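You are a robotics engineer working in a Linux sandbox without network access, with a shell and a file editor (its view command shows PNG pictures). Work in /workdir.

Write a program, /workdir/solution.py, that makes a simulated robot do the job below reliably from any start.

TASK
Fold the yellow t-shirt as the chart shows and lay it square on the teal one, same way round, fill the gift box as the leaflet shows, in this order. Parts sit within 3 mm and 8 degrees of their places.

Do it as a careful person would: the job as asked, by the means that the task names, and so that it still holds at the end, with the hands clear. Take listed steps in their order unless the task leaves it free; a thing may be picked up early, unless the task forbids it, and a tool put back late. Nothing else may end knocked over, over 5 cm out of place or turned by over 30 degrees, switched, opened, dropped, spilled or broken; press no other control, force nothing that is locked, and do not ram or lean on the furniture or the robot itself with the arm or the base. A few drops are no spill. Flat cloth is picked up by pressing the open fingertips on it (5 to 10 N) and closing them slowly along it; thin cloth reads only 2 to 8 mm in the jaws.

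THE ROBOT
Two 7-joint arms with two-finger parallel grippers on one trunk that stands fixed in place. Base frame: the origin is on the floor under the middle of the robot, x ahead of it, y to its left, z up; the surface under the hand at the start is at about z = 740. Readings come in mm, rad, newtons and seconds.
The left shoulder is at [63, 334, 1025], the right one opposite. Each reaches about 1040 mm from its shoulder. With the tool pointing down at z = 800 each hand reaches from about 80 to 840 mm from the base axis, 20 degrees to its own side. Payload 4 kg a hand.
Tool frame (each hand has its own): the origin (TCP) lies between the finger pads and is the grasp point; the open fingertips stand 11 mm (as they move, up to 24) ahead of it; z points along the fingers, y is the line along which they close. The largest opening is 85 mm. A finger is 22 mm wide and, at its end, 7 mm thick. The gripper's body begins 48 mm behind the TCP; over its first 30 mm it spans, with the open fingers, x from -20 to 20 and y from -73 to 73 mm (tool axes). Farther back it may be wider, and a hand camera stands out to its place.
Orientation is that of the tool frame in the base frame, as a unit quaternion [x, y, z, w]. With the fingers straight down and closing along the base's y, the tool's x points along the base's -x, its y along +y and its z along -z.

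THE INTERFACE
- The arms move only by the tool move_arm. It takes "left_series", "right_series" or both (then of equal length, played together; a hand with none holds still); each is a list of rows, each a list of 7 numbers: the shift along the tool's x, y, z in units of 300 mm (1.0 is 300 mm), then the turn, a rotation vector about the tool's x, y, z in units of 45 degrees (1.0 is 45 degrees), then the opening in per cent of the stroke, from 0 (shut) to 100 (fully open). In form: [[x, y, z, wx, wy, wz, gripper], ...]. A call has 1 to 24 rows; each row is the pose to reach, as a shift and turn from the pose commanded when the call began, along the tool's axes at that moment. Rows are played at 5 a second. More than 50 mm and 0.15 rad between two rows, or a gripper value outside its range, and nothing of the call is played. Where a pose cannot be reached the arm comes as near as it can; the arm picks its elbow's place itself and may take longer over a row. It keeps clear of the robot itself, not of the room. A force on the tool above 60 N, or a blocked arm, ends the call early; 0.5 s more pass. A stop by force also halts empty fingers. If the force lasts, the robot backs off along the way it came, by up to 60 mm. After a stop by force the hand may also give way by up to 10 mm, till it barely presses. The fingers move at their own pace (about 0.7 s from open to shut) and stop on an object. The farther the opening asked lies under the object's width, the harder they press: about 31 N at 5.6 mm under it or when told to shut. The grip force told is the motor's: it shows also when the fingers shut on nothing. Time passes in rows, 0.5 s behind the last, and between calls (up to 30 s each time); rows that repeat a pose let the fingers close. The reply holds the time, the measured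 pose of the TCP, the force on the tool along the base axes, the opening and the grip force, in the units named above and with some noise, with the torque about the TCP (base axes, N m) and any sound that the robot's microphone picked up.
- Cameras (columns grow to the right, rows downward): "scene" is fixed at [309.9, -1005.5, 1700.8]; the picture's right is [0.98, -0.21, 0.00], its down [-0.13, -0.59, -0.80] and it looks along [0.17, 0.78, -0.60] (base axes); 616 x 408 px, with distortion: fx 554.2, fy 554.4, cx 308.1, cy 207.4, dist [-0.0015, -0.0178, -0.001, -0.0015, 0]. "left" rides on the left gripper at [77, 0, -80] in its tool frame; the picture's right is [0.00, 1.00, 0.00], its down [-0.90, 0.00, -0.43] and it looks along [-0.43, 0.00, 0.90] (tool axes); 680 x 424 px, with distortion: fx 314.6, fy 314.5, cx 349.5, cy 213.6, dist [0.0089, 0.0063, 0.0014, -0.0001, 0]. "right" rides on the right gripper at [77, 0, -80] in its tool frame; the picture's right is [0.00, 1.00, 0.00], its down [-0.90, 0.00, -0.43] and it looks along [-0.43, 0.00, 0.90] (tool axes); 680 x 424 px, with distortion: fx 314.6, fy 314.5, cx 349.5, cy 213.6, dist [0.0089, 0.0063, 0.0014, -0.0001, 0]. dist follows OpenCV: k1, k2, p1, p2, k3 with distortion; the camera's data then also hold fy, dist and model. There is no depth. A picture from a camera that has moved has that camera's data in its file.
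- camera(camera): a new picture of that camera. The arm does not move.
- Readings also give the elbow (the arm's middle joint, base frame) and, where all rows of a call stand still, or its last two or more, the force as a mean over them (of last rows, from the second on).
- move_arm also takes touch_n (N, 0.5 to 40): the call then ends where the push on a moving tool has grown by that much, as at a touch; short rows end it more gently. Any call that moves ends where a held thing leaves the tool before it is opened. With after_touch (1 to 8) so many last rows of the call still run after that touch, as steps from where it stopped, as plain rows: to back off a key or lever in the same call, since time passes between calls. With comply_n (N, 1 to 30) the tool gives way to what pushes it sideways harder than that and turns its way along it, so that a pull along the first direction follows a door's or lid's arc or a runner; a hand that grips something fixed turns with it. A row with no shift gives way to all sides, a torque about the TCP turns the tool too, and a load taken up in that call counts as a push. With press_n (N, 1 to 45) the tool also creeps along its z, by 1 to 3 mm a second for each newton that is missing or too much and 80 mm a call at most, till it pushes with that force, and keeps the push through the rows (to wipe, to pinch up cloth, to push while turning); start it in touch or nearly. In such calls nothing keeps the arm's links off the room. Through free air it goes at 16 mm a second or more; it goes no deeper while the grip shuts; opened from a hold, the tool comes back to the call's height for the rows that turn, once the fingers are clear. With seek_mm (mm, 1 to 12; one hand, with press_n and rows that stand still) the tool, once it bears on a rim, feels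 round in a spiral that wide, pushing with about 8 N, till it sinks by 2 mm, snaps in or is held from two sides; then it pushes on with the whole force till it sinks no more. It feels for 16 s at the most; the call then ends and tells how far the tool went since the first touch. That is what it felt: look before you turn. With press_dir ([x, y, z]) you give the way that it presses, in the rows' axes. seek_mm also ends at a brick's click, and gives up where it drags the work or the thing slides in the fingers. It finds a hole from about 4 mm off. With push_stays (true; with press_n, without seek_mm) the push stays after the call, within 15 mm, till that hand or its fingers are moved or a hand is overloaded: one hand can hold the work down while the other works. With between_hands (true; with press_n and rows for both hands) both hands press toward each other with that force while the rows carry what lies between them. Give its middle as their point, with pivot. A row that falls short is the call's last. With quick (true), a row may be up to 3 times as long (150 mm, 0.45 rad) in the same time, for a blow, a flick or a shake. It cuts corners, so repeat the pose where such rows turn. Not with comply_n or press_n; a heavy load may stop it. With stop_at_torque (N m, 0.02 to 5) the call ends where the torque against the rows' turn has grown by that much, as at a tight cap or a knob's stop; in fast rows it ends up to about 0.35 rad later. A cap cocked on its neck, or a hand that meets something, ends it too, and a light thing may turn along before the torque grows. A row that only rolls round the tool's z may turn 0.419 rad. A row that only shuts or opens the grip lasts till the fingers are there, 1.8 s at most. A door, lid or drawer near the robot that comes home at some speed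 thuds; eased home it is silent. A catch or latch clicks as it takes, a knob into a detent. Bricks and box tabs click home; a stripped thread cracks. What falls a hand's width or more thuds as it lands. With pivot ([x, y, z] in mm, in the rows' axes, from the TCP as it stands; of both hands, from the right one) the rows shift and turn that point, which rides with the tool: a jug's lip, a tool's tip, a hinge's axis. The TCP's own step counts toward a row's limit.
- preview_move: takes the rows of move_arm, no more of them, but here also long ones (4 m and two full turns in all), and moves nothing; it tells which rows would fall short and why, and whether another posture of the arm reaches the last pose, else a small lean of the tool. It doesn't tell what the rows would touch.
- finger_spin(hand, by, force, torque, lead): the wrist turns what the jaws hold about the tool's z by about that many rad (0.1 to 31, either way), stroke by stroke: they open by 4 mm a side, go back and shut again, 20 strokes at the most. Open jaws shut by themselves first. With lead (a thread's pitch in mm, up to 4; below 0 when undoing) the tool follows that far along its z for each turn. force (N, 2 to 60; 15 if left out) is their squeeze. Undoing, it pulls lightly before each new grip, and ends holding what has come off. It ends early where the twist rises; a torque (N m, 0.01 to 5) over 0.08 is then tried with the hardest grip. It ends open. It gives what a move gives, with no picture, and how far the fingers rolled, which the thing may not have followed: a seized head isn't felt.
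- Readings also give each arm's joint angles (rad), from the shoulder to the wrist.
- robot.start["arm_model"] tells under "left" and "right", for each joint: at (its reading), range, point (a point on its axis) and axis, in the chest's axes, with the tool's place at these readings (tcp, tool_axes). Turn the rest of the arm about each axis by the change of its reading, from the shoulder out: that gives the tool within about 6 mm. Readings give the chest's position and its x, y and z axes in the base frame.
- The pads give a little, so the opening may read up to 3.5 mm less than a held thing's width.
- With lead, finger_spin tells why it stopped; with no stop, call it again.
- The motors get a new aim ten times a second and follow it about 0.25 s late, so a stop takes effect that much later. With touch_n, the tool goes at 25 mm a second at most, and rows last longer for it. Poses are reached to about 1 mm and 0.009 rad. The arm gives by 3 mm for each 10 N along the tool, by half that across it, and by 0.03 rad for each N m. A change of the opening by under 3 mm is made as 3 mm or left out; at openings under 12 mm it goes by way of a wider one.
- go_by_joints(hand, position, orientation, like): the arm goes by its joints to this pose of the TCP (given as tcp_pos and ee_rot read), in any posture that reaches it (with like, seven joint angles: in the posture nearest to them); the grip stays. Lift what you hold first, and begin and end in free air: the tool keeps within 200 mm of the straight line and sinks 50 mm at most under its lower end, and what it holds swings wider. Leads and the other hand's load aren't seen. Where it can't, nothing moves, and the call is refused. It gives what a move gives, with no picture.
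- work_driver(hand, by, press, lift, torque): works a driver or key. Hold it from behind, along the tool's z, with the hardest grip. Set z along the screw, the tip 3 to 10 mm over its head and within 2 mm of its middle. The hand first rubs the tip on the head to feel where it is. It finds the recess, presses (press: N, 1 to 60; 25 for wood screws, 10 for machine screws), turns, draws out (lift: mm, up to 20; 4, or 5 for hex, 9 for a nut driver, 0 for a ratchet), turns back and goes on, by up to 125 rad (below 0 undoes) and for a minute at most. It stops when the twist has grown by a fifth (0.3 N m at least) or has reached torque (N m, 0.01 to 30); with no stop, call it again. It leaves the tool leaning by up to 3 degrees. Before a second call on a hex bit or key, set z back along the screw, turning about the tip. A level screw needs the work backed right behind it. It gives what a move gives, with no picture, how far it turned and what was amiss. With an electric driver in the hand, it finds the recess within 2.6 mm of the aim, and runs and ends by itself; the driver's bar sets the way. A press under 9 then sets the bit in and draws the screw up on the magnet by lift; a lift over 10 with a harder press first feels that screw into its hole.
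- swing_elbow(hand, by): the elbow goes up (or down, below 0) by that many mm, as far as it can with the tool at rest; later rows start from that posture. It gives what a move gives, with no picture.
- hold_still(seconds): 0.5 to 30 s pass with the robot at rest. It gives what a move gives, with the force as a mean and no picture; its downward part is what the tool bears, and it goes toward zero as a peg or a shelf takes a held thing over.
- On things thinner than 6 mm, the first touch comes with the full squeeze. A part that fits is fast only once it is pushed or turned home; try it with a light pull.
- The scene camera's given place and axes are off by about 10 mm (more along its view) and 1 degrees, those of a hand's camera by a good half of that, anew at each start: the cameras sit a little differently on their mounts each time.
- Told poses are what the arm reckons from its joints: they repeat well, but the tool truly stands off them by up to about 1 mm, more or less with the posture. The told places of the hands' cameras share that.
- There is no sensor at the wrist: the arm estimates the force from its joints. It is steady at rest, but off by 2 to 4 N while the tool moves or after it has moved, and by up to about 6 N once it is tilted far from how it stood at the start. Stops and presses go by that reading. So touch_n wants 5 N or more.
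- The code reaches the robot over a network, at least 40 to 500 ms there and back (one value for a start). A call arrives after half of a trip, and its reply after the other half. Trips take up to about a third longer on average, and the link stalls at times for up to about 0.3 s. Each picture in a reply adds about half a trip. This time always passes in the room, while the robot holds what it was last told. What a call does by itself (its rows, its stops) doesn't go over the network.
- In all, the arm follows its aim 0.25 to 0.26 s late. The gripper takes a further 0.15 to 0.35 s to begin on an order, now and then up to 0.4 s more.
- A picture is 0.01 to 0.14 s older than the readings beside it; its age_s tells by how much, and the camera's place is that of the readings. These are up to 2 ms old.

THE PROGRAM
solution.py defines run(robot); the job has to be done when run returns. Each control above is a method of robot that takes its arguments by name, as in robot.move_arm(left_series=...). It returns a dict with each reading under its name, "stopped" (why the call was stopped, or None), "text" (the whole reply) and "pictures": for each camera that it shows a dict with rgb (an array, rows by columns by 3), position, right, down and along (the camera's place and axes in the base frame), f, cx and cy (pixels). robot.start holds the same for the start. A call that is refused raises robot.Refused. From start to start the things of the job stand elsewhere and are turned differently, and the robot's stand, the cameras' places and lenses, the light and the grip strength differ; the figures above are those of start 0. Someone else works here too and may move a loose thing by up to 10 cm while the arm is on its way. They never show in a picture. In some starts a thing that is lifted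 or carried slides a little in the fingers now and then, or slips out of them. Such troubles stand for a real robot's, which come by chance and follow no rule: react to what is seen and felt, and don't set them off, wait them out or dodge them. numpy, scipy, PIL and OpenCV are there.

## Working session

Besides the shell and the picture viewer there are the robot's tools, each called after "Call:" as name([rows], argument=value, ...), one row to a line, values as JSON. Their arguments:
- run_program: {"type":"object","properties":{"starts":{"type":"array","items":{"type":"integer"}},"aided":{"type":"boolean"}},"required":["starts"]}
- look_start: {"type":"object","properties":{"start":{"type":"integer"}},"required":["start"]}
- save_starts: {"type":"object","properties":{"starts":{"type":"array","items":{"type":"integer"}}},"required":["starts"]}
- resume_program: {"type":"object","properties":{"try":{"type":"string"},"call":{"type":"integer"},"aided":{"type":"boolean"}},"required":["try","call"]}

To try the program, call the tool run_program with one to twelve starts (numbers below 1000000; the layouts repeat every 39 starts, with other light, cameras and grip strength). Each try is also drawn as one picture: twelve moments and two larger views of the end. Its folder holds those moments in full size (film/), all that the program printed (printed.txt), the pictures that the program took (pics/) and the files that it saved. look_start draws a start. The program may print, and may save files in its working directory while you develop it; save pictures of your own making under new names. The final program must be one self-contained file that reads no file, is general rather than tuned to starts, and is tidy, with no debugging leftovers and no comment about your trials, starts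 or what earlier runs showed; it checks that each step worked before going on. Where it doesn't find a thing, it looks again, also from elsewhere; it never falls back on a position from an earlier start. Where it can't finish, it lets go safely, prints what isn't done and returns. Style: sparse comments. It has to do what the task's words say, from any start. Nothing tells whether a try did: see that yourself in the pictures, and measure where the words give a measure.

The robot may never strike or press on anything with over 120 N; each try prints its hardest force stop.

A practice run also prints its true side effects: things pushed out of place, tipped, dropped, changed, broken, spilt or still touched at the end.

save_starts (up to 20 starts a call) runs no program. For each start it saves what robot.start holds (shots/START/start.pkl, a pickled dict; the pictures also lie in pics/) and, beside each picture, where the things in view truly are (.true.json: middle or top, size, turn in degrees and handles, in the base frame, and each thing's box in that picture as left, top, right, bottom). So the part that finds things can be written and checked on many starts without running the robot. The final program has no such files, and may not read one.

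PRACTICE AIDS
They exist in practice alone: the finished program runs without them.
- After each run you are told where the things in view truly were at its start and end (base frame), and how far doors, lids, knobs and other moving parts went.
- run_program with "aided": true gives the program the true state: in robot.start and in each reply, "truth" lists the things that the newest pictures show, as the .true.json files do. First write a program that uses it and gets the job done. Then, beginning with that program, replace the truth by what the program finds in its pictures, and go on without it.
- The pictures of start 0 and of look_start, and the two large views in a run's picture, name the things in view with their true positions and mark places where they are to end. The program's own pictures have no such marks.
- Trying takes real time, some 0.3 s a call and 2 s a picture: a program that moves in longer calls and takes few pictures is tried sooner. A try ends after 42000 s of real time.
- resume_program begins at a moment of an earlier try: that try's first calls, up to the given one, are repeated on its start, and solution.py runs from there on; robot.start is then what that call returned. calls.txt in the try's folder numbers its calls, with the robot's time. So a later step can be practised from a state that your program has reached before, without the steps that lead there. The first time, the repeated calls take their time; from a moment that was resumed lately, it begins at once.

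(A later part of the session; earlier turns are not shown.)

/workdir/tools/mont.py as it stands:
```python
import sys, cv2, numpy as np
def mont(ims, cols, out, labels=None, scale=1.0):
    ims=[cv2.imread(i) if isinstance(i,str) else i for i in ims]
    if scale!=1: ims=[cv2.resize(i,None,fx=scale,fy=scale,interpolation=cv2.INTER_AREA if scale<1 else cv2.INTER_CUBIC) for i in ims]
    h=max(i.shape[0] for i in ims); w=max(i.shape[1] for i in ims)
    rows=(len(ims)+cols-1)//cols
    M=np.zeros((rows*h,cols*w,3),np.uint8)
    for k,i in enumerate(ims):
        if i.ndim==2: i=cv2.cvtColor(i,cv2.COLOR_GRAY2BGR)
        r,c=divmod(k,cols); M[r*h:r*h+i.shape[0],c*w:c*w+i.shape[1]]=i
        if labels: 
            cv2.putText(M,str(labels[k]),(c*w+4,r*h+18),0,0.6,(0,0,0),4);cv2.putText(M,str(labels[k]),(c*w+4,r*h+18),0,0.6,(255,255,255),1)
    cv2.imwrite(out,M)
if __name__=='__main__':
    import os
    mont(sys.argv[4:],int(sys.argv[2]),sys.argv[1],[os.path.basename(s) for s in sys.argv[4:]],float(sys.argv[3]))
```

View /workdir/view/lefts0.png

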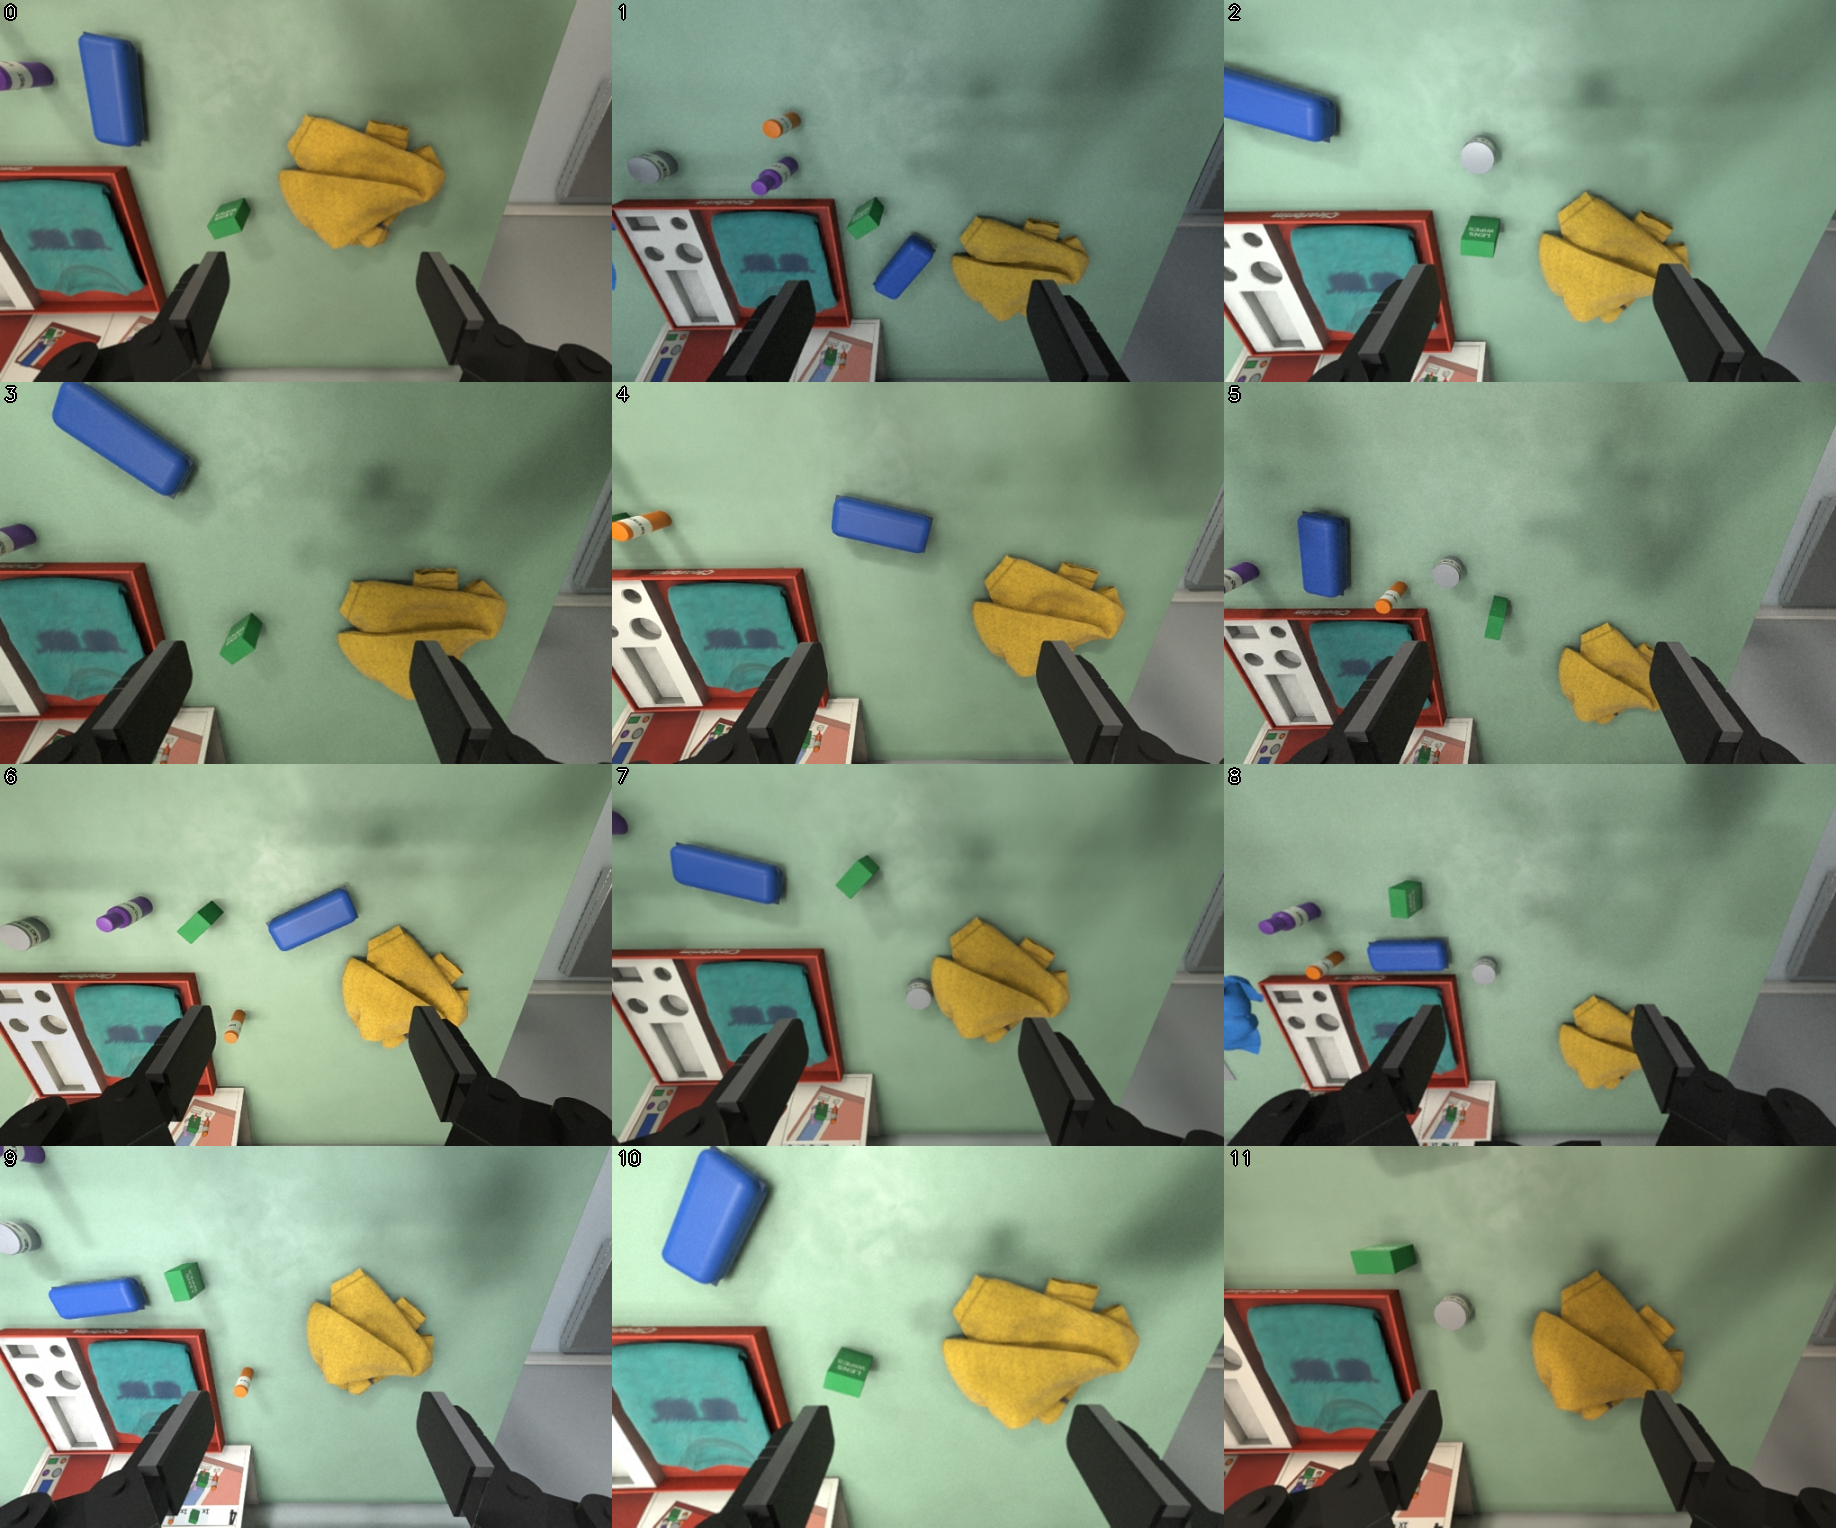

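```bash
cd /workdir; mkdir -p src; cat > src/base.py <<'E'
import math
import time

import cv2
import numpy as np
from scipy.spatial.transform import Rotation as Rot, Slerp

HANDS = ("left", "right")
DOWN = Rot.from_quat([0, 1, 0, 0])


def vec(*a):
    return np.array(a, float)


def down(yaw=0.0, pitch=0.0, roll=0.0):
    """Fingers down, turned by yaw; pitch swings the fingertips away from the camera side (degrees)."""
    return Rot.from_euler("z", yaw, degrees=True) * DOWN * Rot.from_euler("YX", [-pitch, roll], degrees=True)


class Arms:
    def __init__(self, robot):
        self.robot = robot
        self.last = robot.start
        self.pos, self.rot, self.grip = {}, {}, {}
        for h in HANDS:
            self.sync(h)
            self.grip[h] = min(100.0, self.width(h) / 0.85)

    def sync(self, h):
        self.pos[h] = self.tcp(h)
        self.rot[h] = Rot.from_quat(self.last[h + "_ee_rot"])

    def tcp(self, h):
        return np.array(self.last[h + "_tcp_pos"], float)

    def width(self, h):
        return float(self.last[h + "_gripper_width"])

    def force(self, h):
        return np.array(self.last[h + "_contact_force"], float)

    def rows(self, h, poses):
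        inv = self.rot[h].inv()
        return [[*map(float, inv.apply(p - self.pos[h]) / 300), *map(float, (inv * r).as_rotvec() / (math.pi / 4)), float(g)]
                for p, r, g in poses]

    def play(self, paths, **opts):
        n = len(next(iter(paths.values())))
        for i in range(0, n, 24):
            part = {h: p[i:i + 24] for h, p in paths.items()}
            self.last = self.robot.move_arm(**{h + "_series": self.rows(h, p) for h, p in part.items()}, **opts)
            for h, p in part.items():
                self.pos[h], self.rot[h], self.grip[h] = p[-1]
            if self.last["stopped"]:
                for h in part:
                    self.sync(h)
                break
        return self.last

    def go(self, step=45.0, turn=0.14, hold=0, opts=None, **goals):
        ends = {}
        for h, g in goals.items():
            p, r, w = (list(g) + [None, None])[:3]
            ends[h] = (self.pos[h] if p is None else np.array(p, float), self.rot[h] if r is None else r, self.grip[h] if w is None else w)
        n = max(max(math.ceil(np.linalg.norm(p - self.pos[h]) / step), math.ceil((self.rot[h].inv() * r).magnitude() / turn), 1)
                for h, (p, r, w) in ends.items())
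        paths = {}
        for h, (p, r, w) in ends.items():
            s = Slerp([0, 1], Rot.concatenate([self.rot[h], r]))
            paths[h] = [(self.pos[h] + (p - self.pos[h]) * k / n, s(k / n), w) for k in range(1, n + 1)]
            paths[h] += [paths[h][-1]] * hold
        return self.play(paths, **(opts or {}))

    def look(self, cam):
        self.last = self.robot.camera(camera=cam)
        return self.last["pictures"][cam]
E
cat > src/exp1.py <<'E'

def run(robot):
    A = Arms(robot)
    t=time.time()
    r = A.go(left=([600, 350, 1000], down(0, 0)))
    print(r['text'], r.keys(), r.get('pictures',{}).keys(), time.time()-t)
    r = A.go(left=([760, 350, 960], down(0, 85)), right=([760,-130,1000], down(0,70)))
    print(r['text'])
    t=time.time()
    r = robot.camera(camera='left'); print(r['text'], r.keys(), time.time()-t)
    A.look('right')
    r = A.go(left=([830, 330, 880], down(0, 105)), right=([770,-50,960], down(0,70)))
    A.look('left'); A.look('right')
    r = A.go(left=([830, 450, 880], down(0, 105)), right=([770,-220,960], down(0,70)))
    A.look('left'); A.look('right')
    r = A.go(left=([623, 363, 900], down(0, 25)), right=([740,-50,900], down(0,70)))
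    A.look('left'); A.look('right')
    r = A.go(left=([623, 363, 900], down(-90, 25)), right=([740,-220,900], down(0,70)))
    A.look('left'); A.look('right')
    r = A.go(left=([623, 363, 900], down(90, 25)), right=([720,-130,920], down(0,25)))
    A.look('left'); A.look('right')
    print(A.last['text'])
E
cat src/base.py src/exp1.py > solution.py
```

```text
(no output)
```

Call:
run_program(starts=[0], aided=true)

```text
start 0: the program ran to its end; ended at 24 s after 19 calls; force stops 0; side effects: none; picture: runs/004_start0/film.png
truly, at the start (base frame, mm): yellow t-shirt middle [623.0, 363.0, 761.0], its own corners (two of the hem, then the upper outer ends) [[588.0, 358.0, 751.0], [614.0, 366.0, 741.0], [649.0, 314.0, 741.0], [543.0, 419.0, 741.0]], the middle of its top edge [657.0, 413.0, 743.0], 22% lying open; small glasses case middle [489.0, 62.0, 759.0], turned 80.0 degrees; strap tin middle [408.0, -231.0, 757.0], turned 86.0 degrees; lens mist bottle middle [468.0, -32.0, 783.0], turned -149.0 degrees; sun stick middle [384.0, -60.0, 771.0], turned 2.0 degrees; wipes box middle [658.0, 183.0, 770.0], turned -71.0 degrees; folded teal t-shirt middle [717.0, -75.0, 754.0], turned -90.0 degrees; gift box middle [720.0, -130.0, 754.0], turned -90.0 degrees
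truly, at the end (base frame, mm): yellow t-shirt middle [624.0, 365.0, 760.0], its own corners (two of the hem, then the upper outer ends) [[588.0, 359.0, 750.0], [614.0, 367.0, 741.0], [649.0, 314.0, 741.0], [542.0, 419.0, 741.0]], the middle of its top edge [657.0, 415.0, 743.0], 23% lying open; small glasses case middle [489.0, 62.0, 759.0], turned 80.0 degrees; strap tin middle [408.0, -231.0, 757.0], turned 86.0 degrees; lens mist bottle middle [468.0, -32.0, 783.0], turned -149.0 degrees; sun stick middle [384.0, -60.0, 771.0], turned 2.0 degrees; wipes box middle [658.0, 183.0, 770.0], turned -71.0 degrees; gift box middle [720.0, -130.0, 754.0], turned -90.0 degrees; folded teal t-shirt middle [717.0, -75.0, 754.0], turned -90.0 degrees; gift box leaflet middle [951.0, -120.0, 873.0], turned -90.0 degrees; blue cloth middle [666.0, -392.0, 762.0], its own corners [[679.0, -445.0, 740.0], [778.0, -397.0, 740.0], [721.0, -446.0, 771.0], [630.0, -325.0, 740.0]], 20% lying open
time_s: 1.0
left_tcp_pos: [600.1, 349.9, 999.5]
left_ee_rot: [0.0, 1.0, -0.001, -0.003]
left_contact_force: [0.4, 0.0, 0.5]
left_torque: [-0.18, 0.19, -0.1]
left_gripper_width: 85.3
left_grasp_force: 0.0
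left_joint angles: [0.442, 0.721, 0.983, 1.213, -0.583, 1.496, -2.684]
left_elbow: [318.0, 217.0, 1337.0]
right_tcp_pos: [441.6, -127.3, 1051.2]
right_ee_rot: [-0.001, 1.0, 0.0, 0.001]
right_contact_force: [0.2, 0.5, -0.1]
right_torque: [-0.09, 0.05, 0.06]
right_gripper_width: 85.3
right_grasp_force: 0.0
right_joint angles: [0.04, 0.368, -0.646, 1.466, 0.223, 1.379, 2.447]
right_elbow: [207.9, -331.1, 1419.0]
left joints allow a turn about the tool's z of: [6.283, -0.524]
chest position: [0.0, 0.2, 1024.9]
chest axes: [[1.0, 0.0, 0.0], [0.0, 1.0, 0.0], [0.0, 0.0, 1.0]] dict_keys(['stopped', 'text', 'time_s', 'left_tcp_pos', 'left_ee_rot', 'left_contact_force', 'left_torque', 'left_gripper_width', 'left_grasp_force', 'left_joint angles', 'left_elbow', 'right_tcp_pos', 'right_ee_rot', 'right_contact_force', 'right_torque', 'right_gripper_width', 'right_grasp_force', 'right_joint angles', 'right_elbow', "left joints allow a turn about the tool's z of", 'chest position', 'chest axes', 'truth', 'pictures']) dict_keys([]) 0.7380886077880859
time_s: 7.0
left_tcp_pos: [759.8, 349.4, 960.1]
left_ee_rot: [-0.001, 0.737, -0.001, 0.676]
left_contact_force: [-2.0, 1.1, 1.5]
left_torque: [-0.4, 0.45, -0.15]
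left_gripper_width: 85.3
left_grasp_force: 0.2
left_joint angles: [-0.525, 1.044, -0.7, 2.026, 0.056, -1.236, -2.564]
left_elbow: [369.9, 517.1, 1240.2]
right_tcp_pos: [760.4, -130.2, 1000.3]
right_ee_rot: [0.0, 0.82, 0.001, 0.573]
right_contact_force: [2.5, 0.1, -1.4]
right_torque: [-0.16, -0.18, 0.23]
right_gripper_width: 85.3
right_grasp_force: 0.1
right_joint angles: [0.3, 0.689, -0.225, 1.799, 2.37, 0.744, 0.595]
right_elbow: [315.9, -256.1, 1351.0]
left joints allow a turn about the tool's z of: [6.283, -2.269]
right joints allow a turn about the tool's z of: [5.236, -3.665]
chest position: [0.0, 0.2, 1024.9]
chest axes: [[1.0, 0.0, 0.0], [0.0, 1.0, 0.0], [0.0, 0.0, 1.0]]
taken dict_keys(['stopped', 'text', 'taken', 'truth', 'pictures']) 1.0107700824737549
taken
```

```bash
cd /workdir; ls runs/004_start0 runs/004_start0/*/; cat runs/004_start0/calls.txt | cut -c1-200; python3 tools/mont.py view/a.png 3 0.9 $(ls runs/004_start0/pics/*.png | tail -12)
```

```text
runs/004_start0:
calls.txt
film
film.png
pics
printed.txt
solution.py

runs/004_start0/film/:
00_0s.png
01_0s.png
02_7s.png
03_7s.png
04_7s.png
05_14s.png
06_14s.png
07_23s.png
08_23s.png
09_23s.png
10_24s.png
11_24s.png

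runs/004_start0/pics/:
000_left.json
000_left.png
000_right.json
000_right.png
000_scene.json
000_scene.png
004_left.json
004_left.png
005_right.json
005_right.png
007_left.json
007_left.png
008_right.json
008_right.png
010_left.json
010_left.png
011_right.json
011_right.png
014_left.json
014_left.png
015_right.json
015_right.png
017_left.json
017_left.png
018_right.json
018_right.png
021_left.json
021_left.png
022_right.json
022_right.png
1 1.0 s move_arm
2 7.0 s move_arm
3 7.1 s camera
4 7.3 s camera
5 8.8 s move_arm
6 8.9 s camera
7 9.1 s camera
8 10.7 s move_arm
9 10.9 s camera
10 11.1 s camera
11 14.3 s move_arm
12 14.5 s camera
13 14.7 s camera
14 17.8 s move_arm
15 17.9 s camera
16 18.1 s camera
17 23.3 s move_arm
18 23.4 s camera
19 23.6 s camera
```

View /workdir/view/a.png

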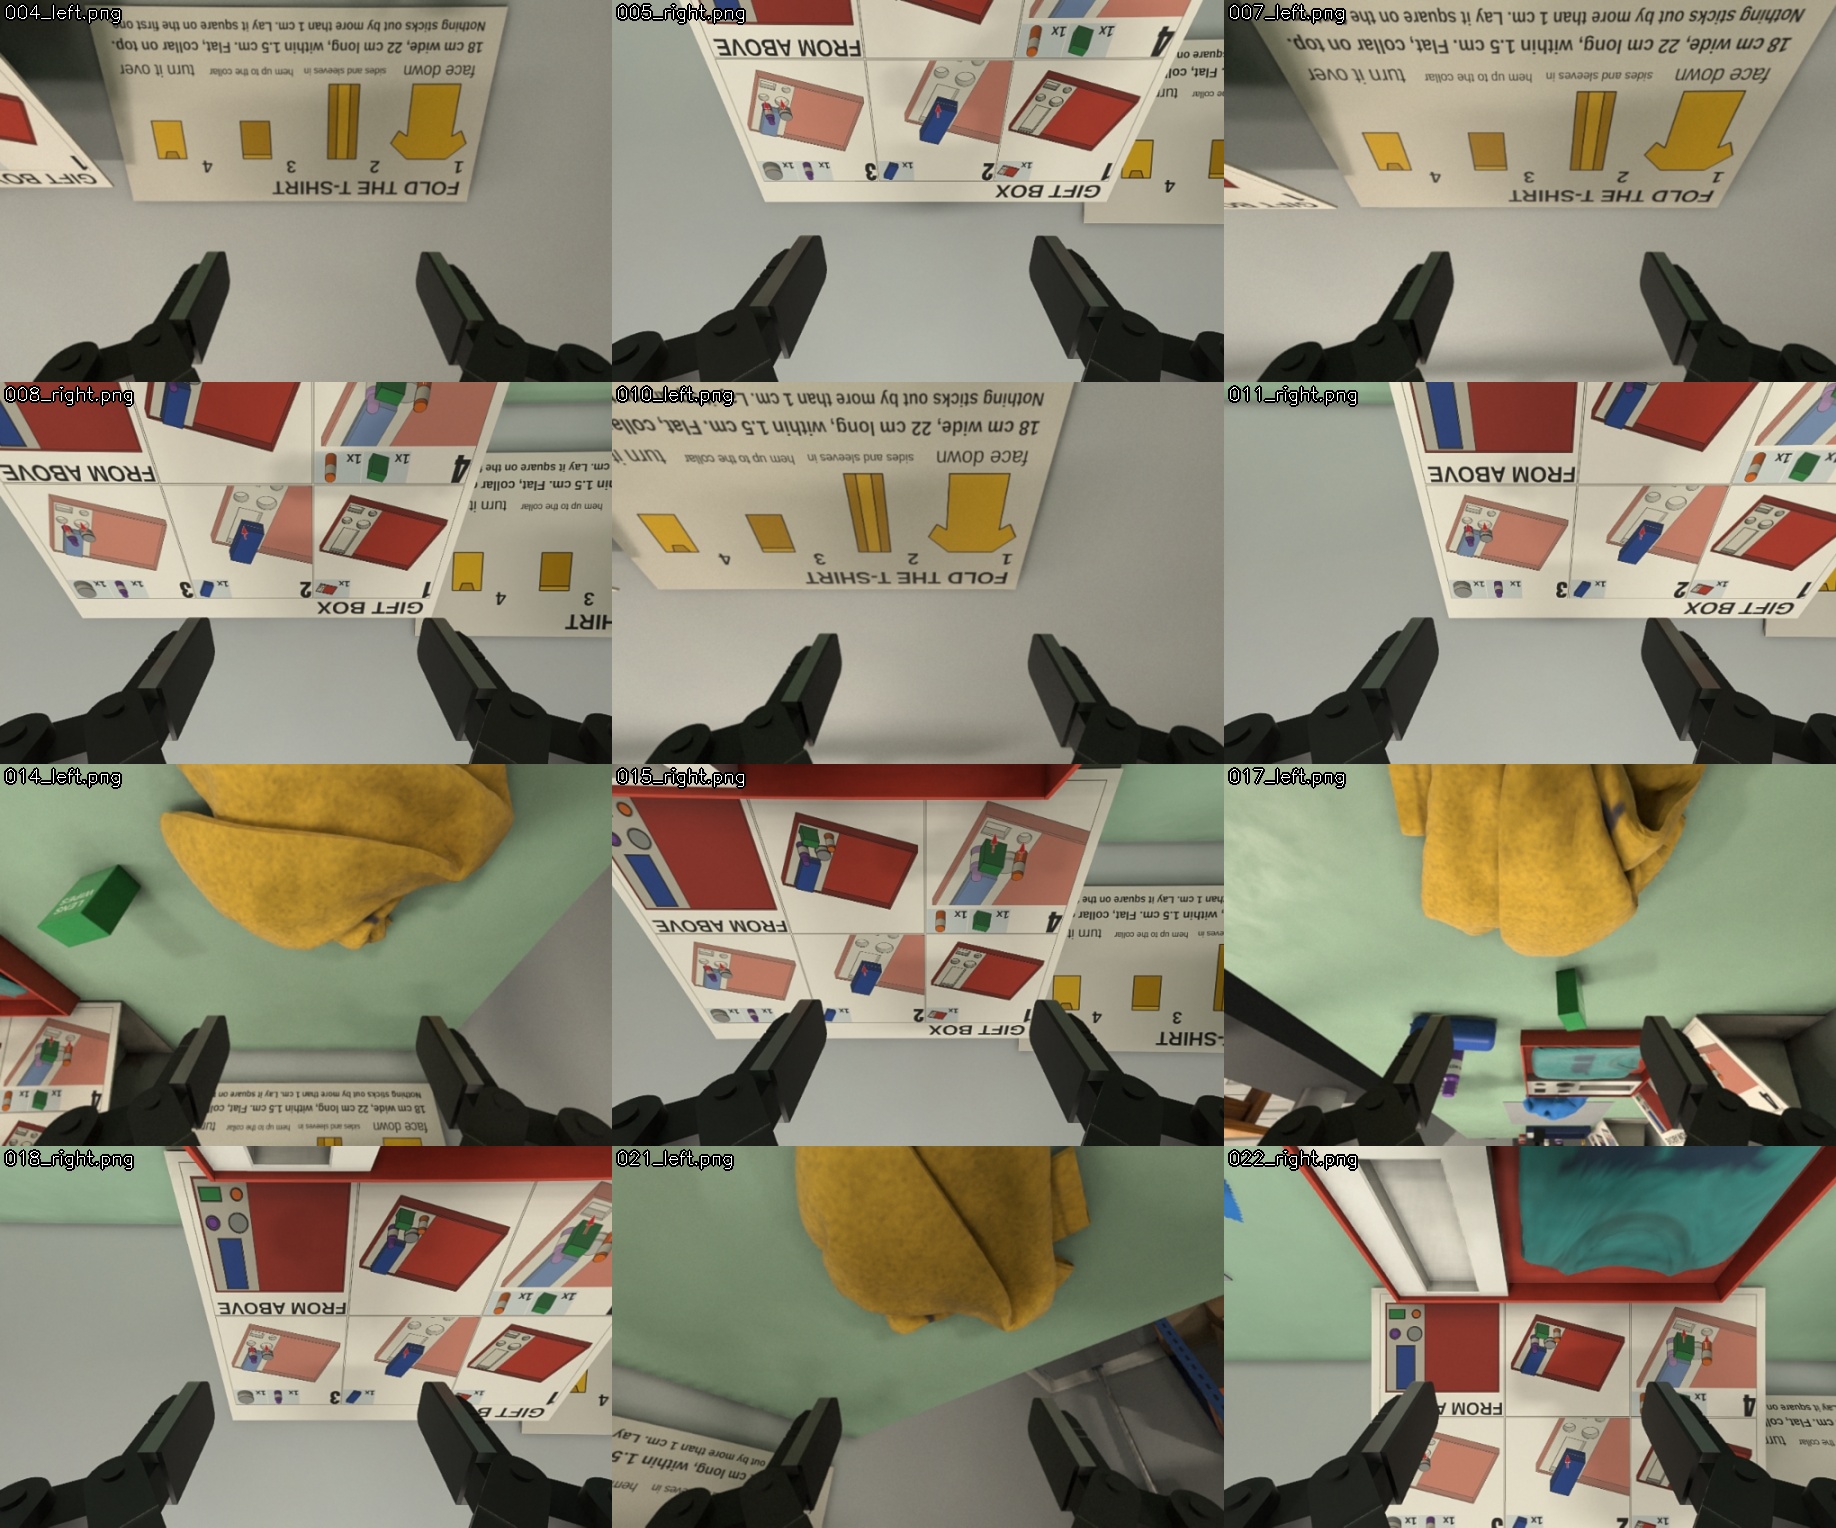

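View /workdir/runs/004_start0/film.png

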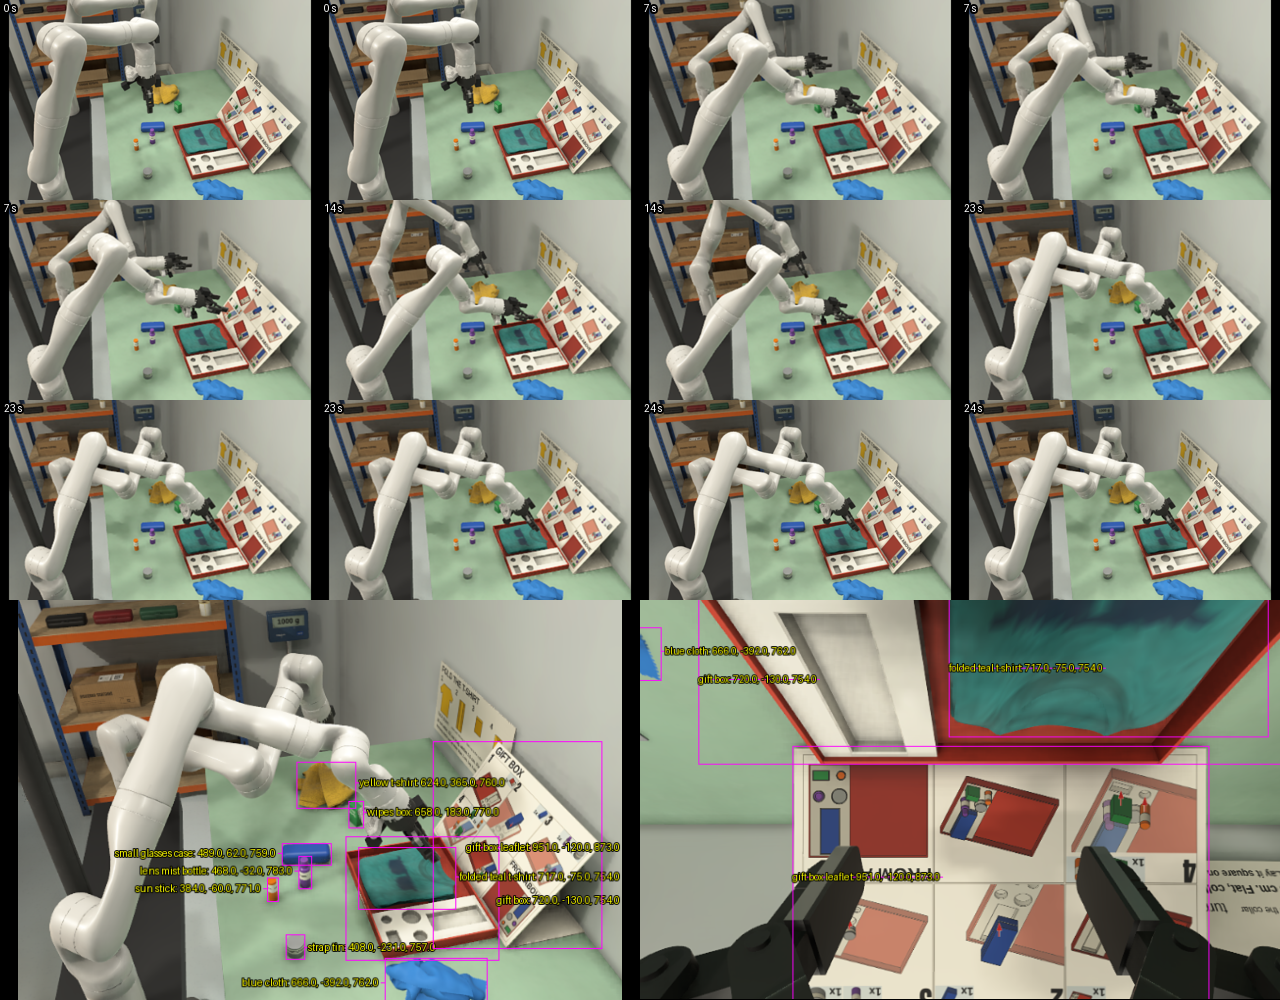

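```bash
cd /workdir; python3 - <<'E'
import cv2,sys
sys.path.insert(0,'tools')
from mont import mont
p='runs/004_start0/pics/'
a=cv2.imread(p+'007_left.png')[:250][::-1,::-1]
b=cv2.imread(p+'015_right.png')[30:310,:560][::-1,::-1]
c=cv2.imread(p+'008_right.png')[:280,:560][::-1,::-1]
mont([a,b,c],1,'view/a.png',None,2.2)
E
```

```text
(no output)
```

View /workdir/view/a.png

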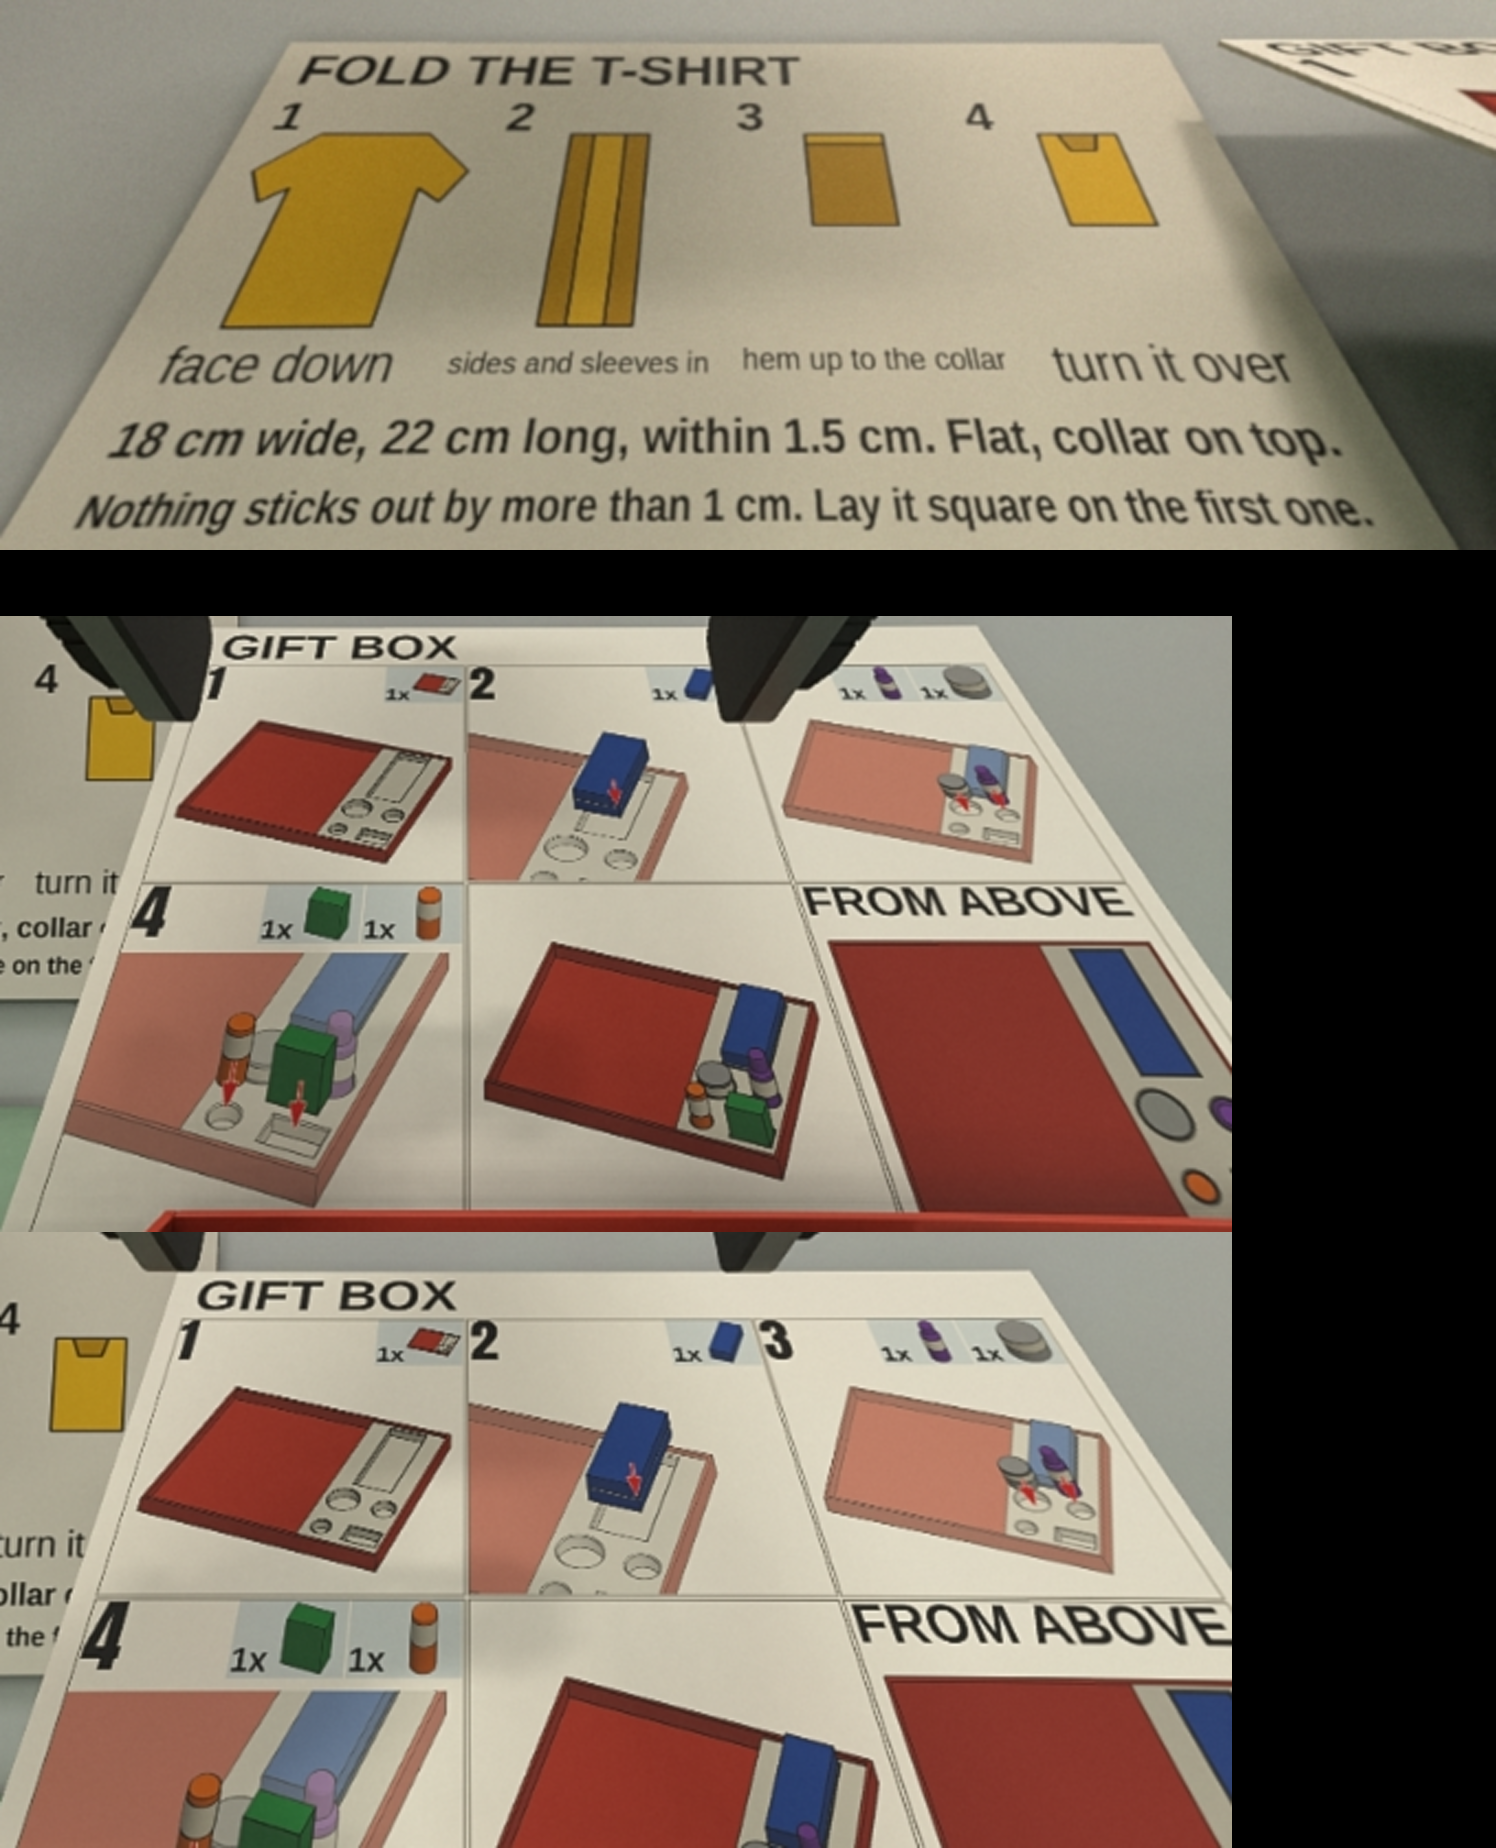

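```bash
cd /workdir; cat > src/vision0.py <<'E'


class View:
    def __init__(self, pic):
        self.rgb = np.ascontiguousarray(pic["rgb"])
        self.eye = np.array(pic["position"], float)
        self.axes = np.array([pic["right"], pic["down"], pic["along"]], float)
        self.K = np.array([[pic["f"], 0, pic["cx"]], [0, pic.get("fy", pic["f"]), pic["cy"]], [0, 0, 1.0]])
        self.dist = np.array(pic.get("dist", np.zeros(5)), float)

    def project(self, pts):
        c = (np.asarray(pts, float) - self.eye) @ self.axes.T
        z = np.where(c[..., 2] > 1, c[..., 2], np.nan)
        x, y = c[..., 0] / z, c[..., 1] / z
        r2 = x * x + y * y
        r2 = np.where(r2 < 3.5, r2, np.nan)
        k1, k2, p1, p2, k3 = self.dist
        g = 1 + r2 * (k1 + r2 * (k2 + r2 * k3))
        u = x * g + 2 * p1 * x * y + p2 * (r2 + 2 * x * x)
        v = y * g + p1 * (r2 + 2 * y * y) + 2 * p2 * x * y
        return np.nan_to_num(np.stack([u * self.K[0, 0] + self.K[0, 2], v * self.K[1, 1] + self.K[1, 2]], -1), nan=-1e4)

    def rays(self, px):
        n = cv2.undistortPoints(np.asarray(px, float).reshape(-1, 1, 2), self.K, self.dist).reshape(-1, 2)
        return np.c_[n, np.ones(len(n))] @ self.axes

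    def on_plane(self, px, z):
        d = self.rays(px)
        return self.eye + d * ((z - self.eye[2]) / d[:, 2])[:, None]

    def plan(self, z, xr, yr, res=1.0, img=None):
        X, Y = np.meshgrid(np.arange(xr[1], xr[0], -res), np.arange(yr[1], yr[0], -res), indexing="ij")
        uv = self.project(np.stack([X, Y, np.full_like(X, z)], -1)).astype(np.float32)
        return cv2.remap(self.rgb if img is None else img, uv[..., 0], uv[..., 1], cv2.INTER_LINEAR)
E
cat > src/exp2.py <<'E'

def run(robot):
    A = Arms(robot)
    print(A.go(left=([520, 330, 1250], down(0, -22)), right=([500,-250,1250], down(0,-22)))['text'])
    A.look('left'); A.look('right')
    c=vec(615,370,760)
    def cam_at(yaw,pitch,d,c=c):
        r=down(yaw,pitch)
        along=r.apply([-0.43,0,0.9]); eye=c-along*d
        return eye-r.apply([77,0,-80]), r
    for yaw,pitch,d in [(0,-25,270),(0,15,240),(-60,15,240),(-120,15,240),(-180,15,240),(-180,-25,300),(-90,-25,300),(0,-25,300),(60,15,240),(110,15,240)]:
        A.go(left=cam_at(yaw,pitch,d),hold=1); print(yaw,pitch,A.last['stopped'],A.tcp('left'),A.pos['left'].round(),A.last['left_joint angles'])
        A.look('left'); A.last=robot.hold_still(seconds=0.5)
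    A.go(right=cam_at(0,-25,290,vec(717,-75,760)),hold=1); A.look('right')
    A.go(right=cam_at(0,-25,220,vec(717,-240,760)),hold=1); A.look('right')
E
cat src/base.py src/vision0.py src/exp2.py > solution.py
cat > tools/lib.py <<'E'
import sys, json, glob, os, pickle
sys.path.insert(0,'/workdir/tools')
from mont import mont
import cv2, numpy as np
def loadpic(png):
    d=json.load(open(png[:-4]+'.json')); d['rgb']=cv2.imread(png)[:,:,::-1].copy(); return d
def bgr(a): return np.ascontiguousarray(a[:,:,::-1])
def grid(im,xr,yr,res,step=100):
    im=im.copy()
    for x in range(int(np.ceil(xr[0]/step))*step,int(xr[1]),step):
        r=int((xr[1]-x)/res); cv2.line(im,(0,r),(12,r),(255,255,255),1); cv2.putText(im,str(x),(14,r+4),0,0.4,(255,255,255),1)
        for y in range(int(np.ceil(yr[0]/step))*step,int(yr[1]),step):
            c=int((yr[1]-y)/res); cv2.drawMarker(im,(c,r),(255,255,255),cv2.MARKER_CROSS,5,1)
    for y in range(int(np.ceil(yr[0]/step))*step,int(yr[1]),step):
        c=int((yr[1]-y)/res); cv2.line(im,(c,0),(c,12),(255,255,255),1); cv2.putText(im,str(y),(c-10,24),0,0.4,(255,255,255),1)
    return im
E
```

```text
(no output)
```

Call:
run_program(starts=[0], aided=true)

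```text
start 0: the program ran to its end; ended at 47 s after 37 calls; force stops 0; side effects: none; picture: runs/005_start0/film.png
truly, at the start (base frame, mm): yellow t-shirt middle [623.0, 363.0, 761.0], its own corners (two of the hem, then the upper outer ends) [[588.0, 358.0, 751.0], [614.0, 366.0, 741.0], [649.0, 314.0, 741.0], [543.0, 419.0, 741.0]], the middle of its top edge [657.0, 413.0, 743.0], 22% lying open; small glasses case middle [489.0, 62.0, 759.0], turned 80.0 degrees; strap tin middle [408.0, -231.0, 757.0], turned 86.0 degrees; lens mist bottle middle [468.0, -32.0, 783.0], turned -149.0 degrees; sun stick middle [384.0, -60.0, 771.0], turned 2.0 degrees; wipes box middle [658.0, 183.0, 770.0], turned -71.0 degrees; folded teal t-shirt middle [717.0, -75.0, 754.0], turned -90.0 degrees; gift box middle [720.0, -130.0, 754.0], turned -90.0 degrees
truly, at the end (base frame, mm): yellow t-shirt middle [623.0, 363.0, 761.0], its own corners (two of the hem, then the upper outer ends) [[588.0, 358.0, 751.0], [614.0, 366.0, 741.0], [649.0, 314.0, 741.0], [543.0, 419.0, 741.0]], the middle of its top edge [657.0, 413.0, 743.0], 22% lying open; small glasses case middle [489.0, 62.0, 759.0], turned 80.0 degrees; strap tin middle [408.0, -231.0, 757.0], turned 86.0 degrees; lens mist bottle middle [468.0, -32.0, 783.0], turned -149.0 degrees; sun stick middle [384.0, -60.0, 771.0], turned 2.0 degrees; wipes box middle [658.0, 183.0, 770.0], turned -71.0 degrees; blue cloth middle [666.0, -392.0, 762.0], its own corners [[679.0, -445.0, 740.0], [778.0, -397.0, 740.0], [721.0, -446.0, 771.0], [630.0, -325.0, 740.0]], 20% lying open; gift box middle [720.0, -130.0, 754.0], turned -90.0 degrees; folded teal t-shirt middle [717.0, -75.0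, 754.0], turned -90.0 degrees; gift box leaflet middle [951.0, -120.0, 873.0], turned -90.0 degrees
time_s: 2.4
left_tcp_pos: [524.6, 321.8, 1156.9]
left_ee_rot: [0.0, 0.994, 0.0, -0.108]
left_contact_force: [2.7, -0.9, -1.0]
left_torque: [0.2, 0.54, -0.12]
left_gripper_width: 85.3
left_grasp_force: 0.0
left_joint angles: [0.133, 0.571, 0.298, 0.752, -0.147, 2.053, -3.058]
left_elbow: [288.0, 305.0, 1378.0]
left hand out of reach, approached as far as the arm can: row 4 (row 4: joint 6, 7 at its end (1 is at the shoulder); short by 22.0 mm and 0.035 rad)
right_tcp_pos: [476.8, -201.9, 1172.1]
right_ee_rot: [-0.001, 0.993, 0.0, -0.114]
right_contact_force: [1.3, 0.3, -1.2]
right_torque: [-0.06, 0.0, 0.11]
right_gripper_width: 85.3
right_grasp_force: 0.1
right_joint angles: [0.07, 0.524, -0.421, 0.817, 0.119, 2.044, 2.726]
right_elbow: [268.0, -321.0, 1390.0]
right hand out of reach, approached as far as the arm can: row 4 (row 4: joint 6 at its end (1 is at the shoulder); short by 14.0 mm and 0.017 rad)
left joints allow a turn about the tool's z of: [6.283, 0.0]
right joints allow a turn about the tool's z of: [5.934, -0.349]
chest position: [0.0, 0.2, 1024.9]
chest axes: [[1.0, 0.0, 0.0], [0.0, 1.0, 0.0], [0.0, 0.0, 1.0]]
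0 -25 None [699.8 360.3 865.8] [648. 370. 924.] [-0.014, 1.325, 0.515, 0.124, -0.48, 1.97, -3.056]
0 15 None [613.8 361.2 811.3] [554. 370. 885.] [0.183, 0.677, 0.379, 1.932, -1.147, 0.29, -2.002]
-60 15 None [643.5 413.3 816.7] [585. 422. 885.] [-0.176, 0.777, 0.211, 1.585, -0.744, 0.71, -1.203]
-120 15 None [703. 413. 826.] [645. 422. 885.] [-0.19, 1.019, 0.122, 0.937, -0.353, 1.232, -0.642]
-180 15 None [732.9 360.3 832.1] [676. 370. 885.] [-0.031, 1.182, 0.065, 0.531, -0.056, 1.52, 0.07]
-180 -25 None [628.3 360.  884.4] [582. 370. 954.] [-0.148, 0.517, -0.093, 1.991, -0.096, 0.03, 0.182]
-90 -25 None [660.8 327.4 889.6] [615. 337. 954.] [0.77, 1.03, 1.166, 1.339, -0.543, 1.065, -1.363]
0 -25 None [693.8 360.8 896.2] [648. 370. 954.] [-0.01, 1.306, 0.939, 0.07, -0.899, 2.058, -3.06]
60 15 None [660.7 325.  843.4] [585. 318. 885.] [0.649, 1.478, 1.873, 1.407, -1.564, 1.721, -3.065]
110 15 None [660.6 325.2 843.4] [636. 313. 885.] [0.648, 1.475, 1.871, 1.405, -1.562, 1.723, -3.065]
```

```bash
cd /workdir; python3 tools/mont.py view/a.png 3 0.9 $(ls runs/005_start0/pics/*.png | grep -v 000_ | head -12)
```

```text
(no output)
```

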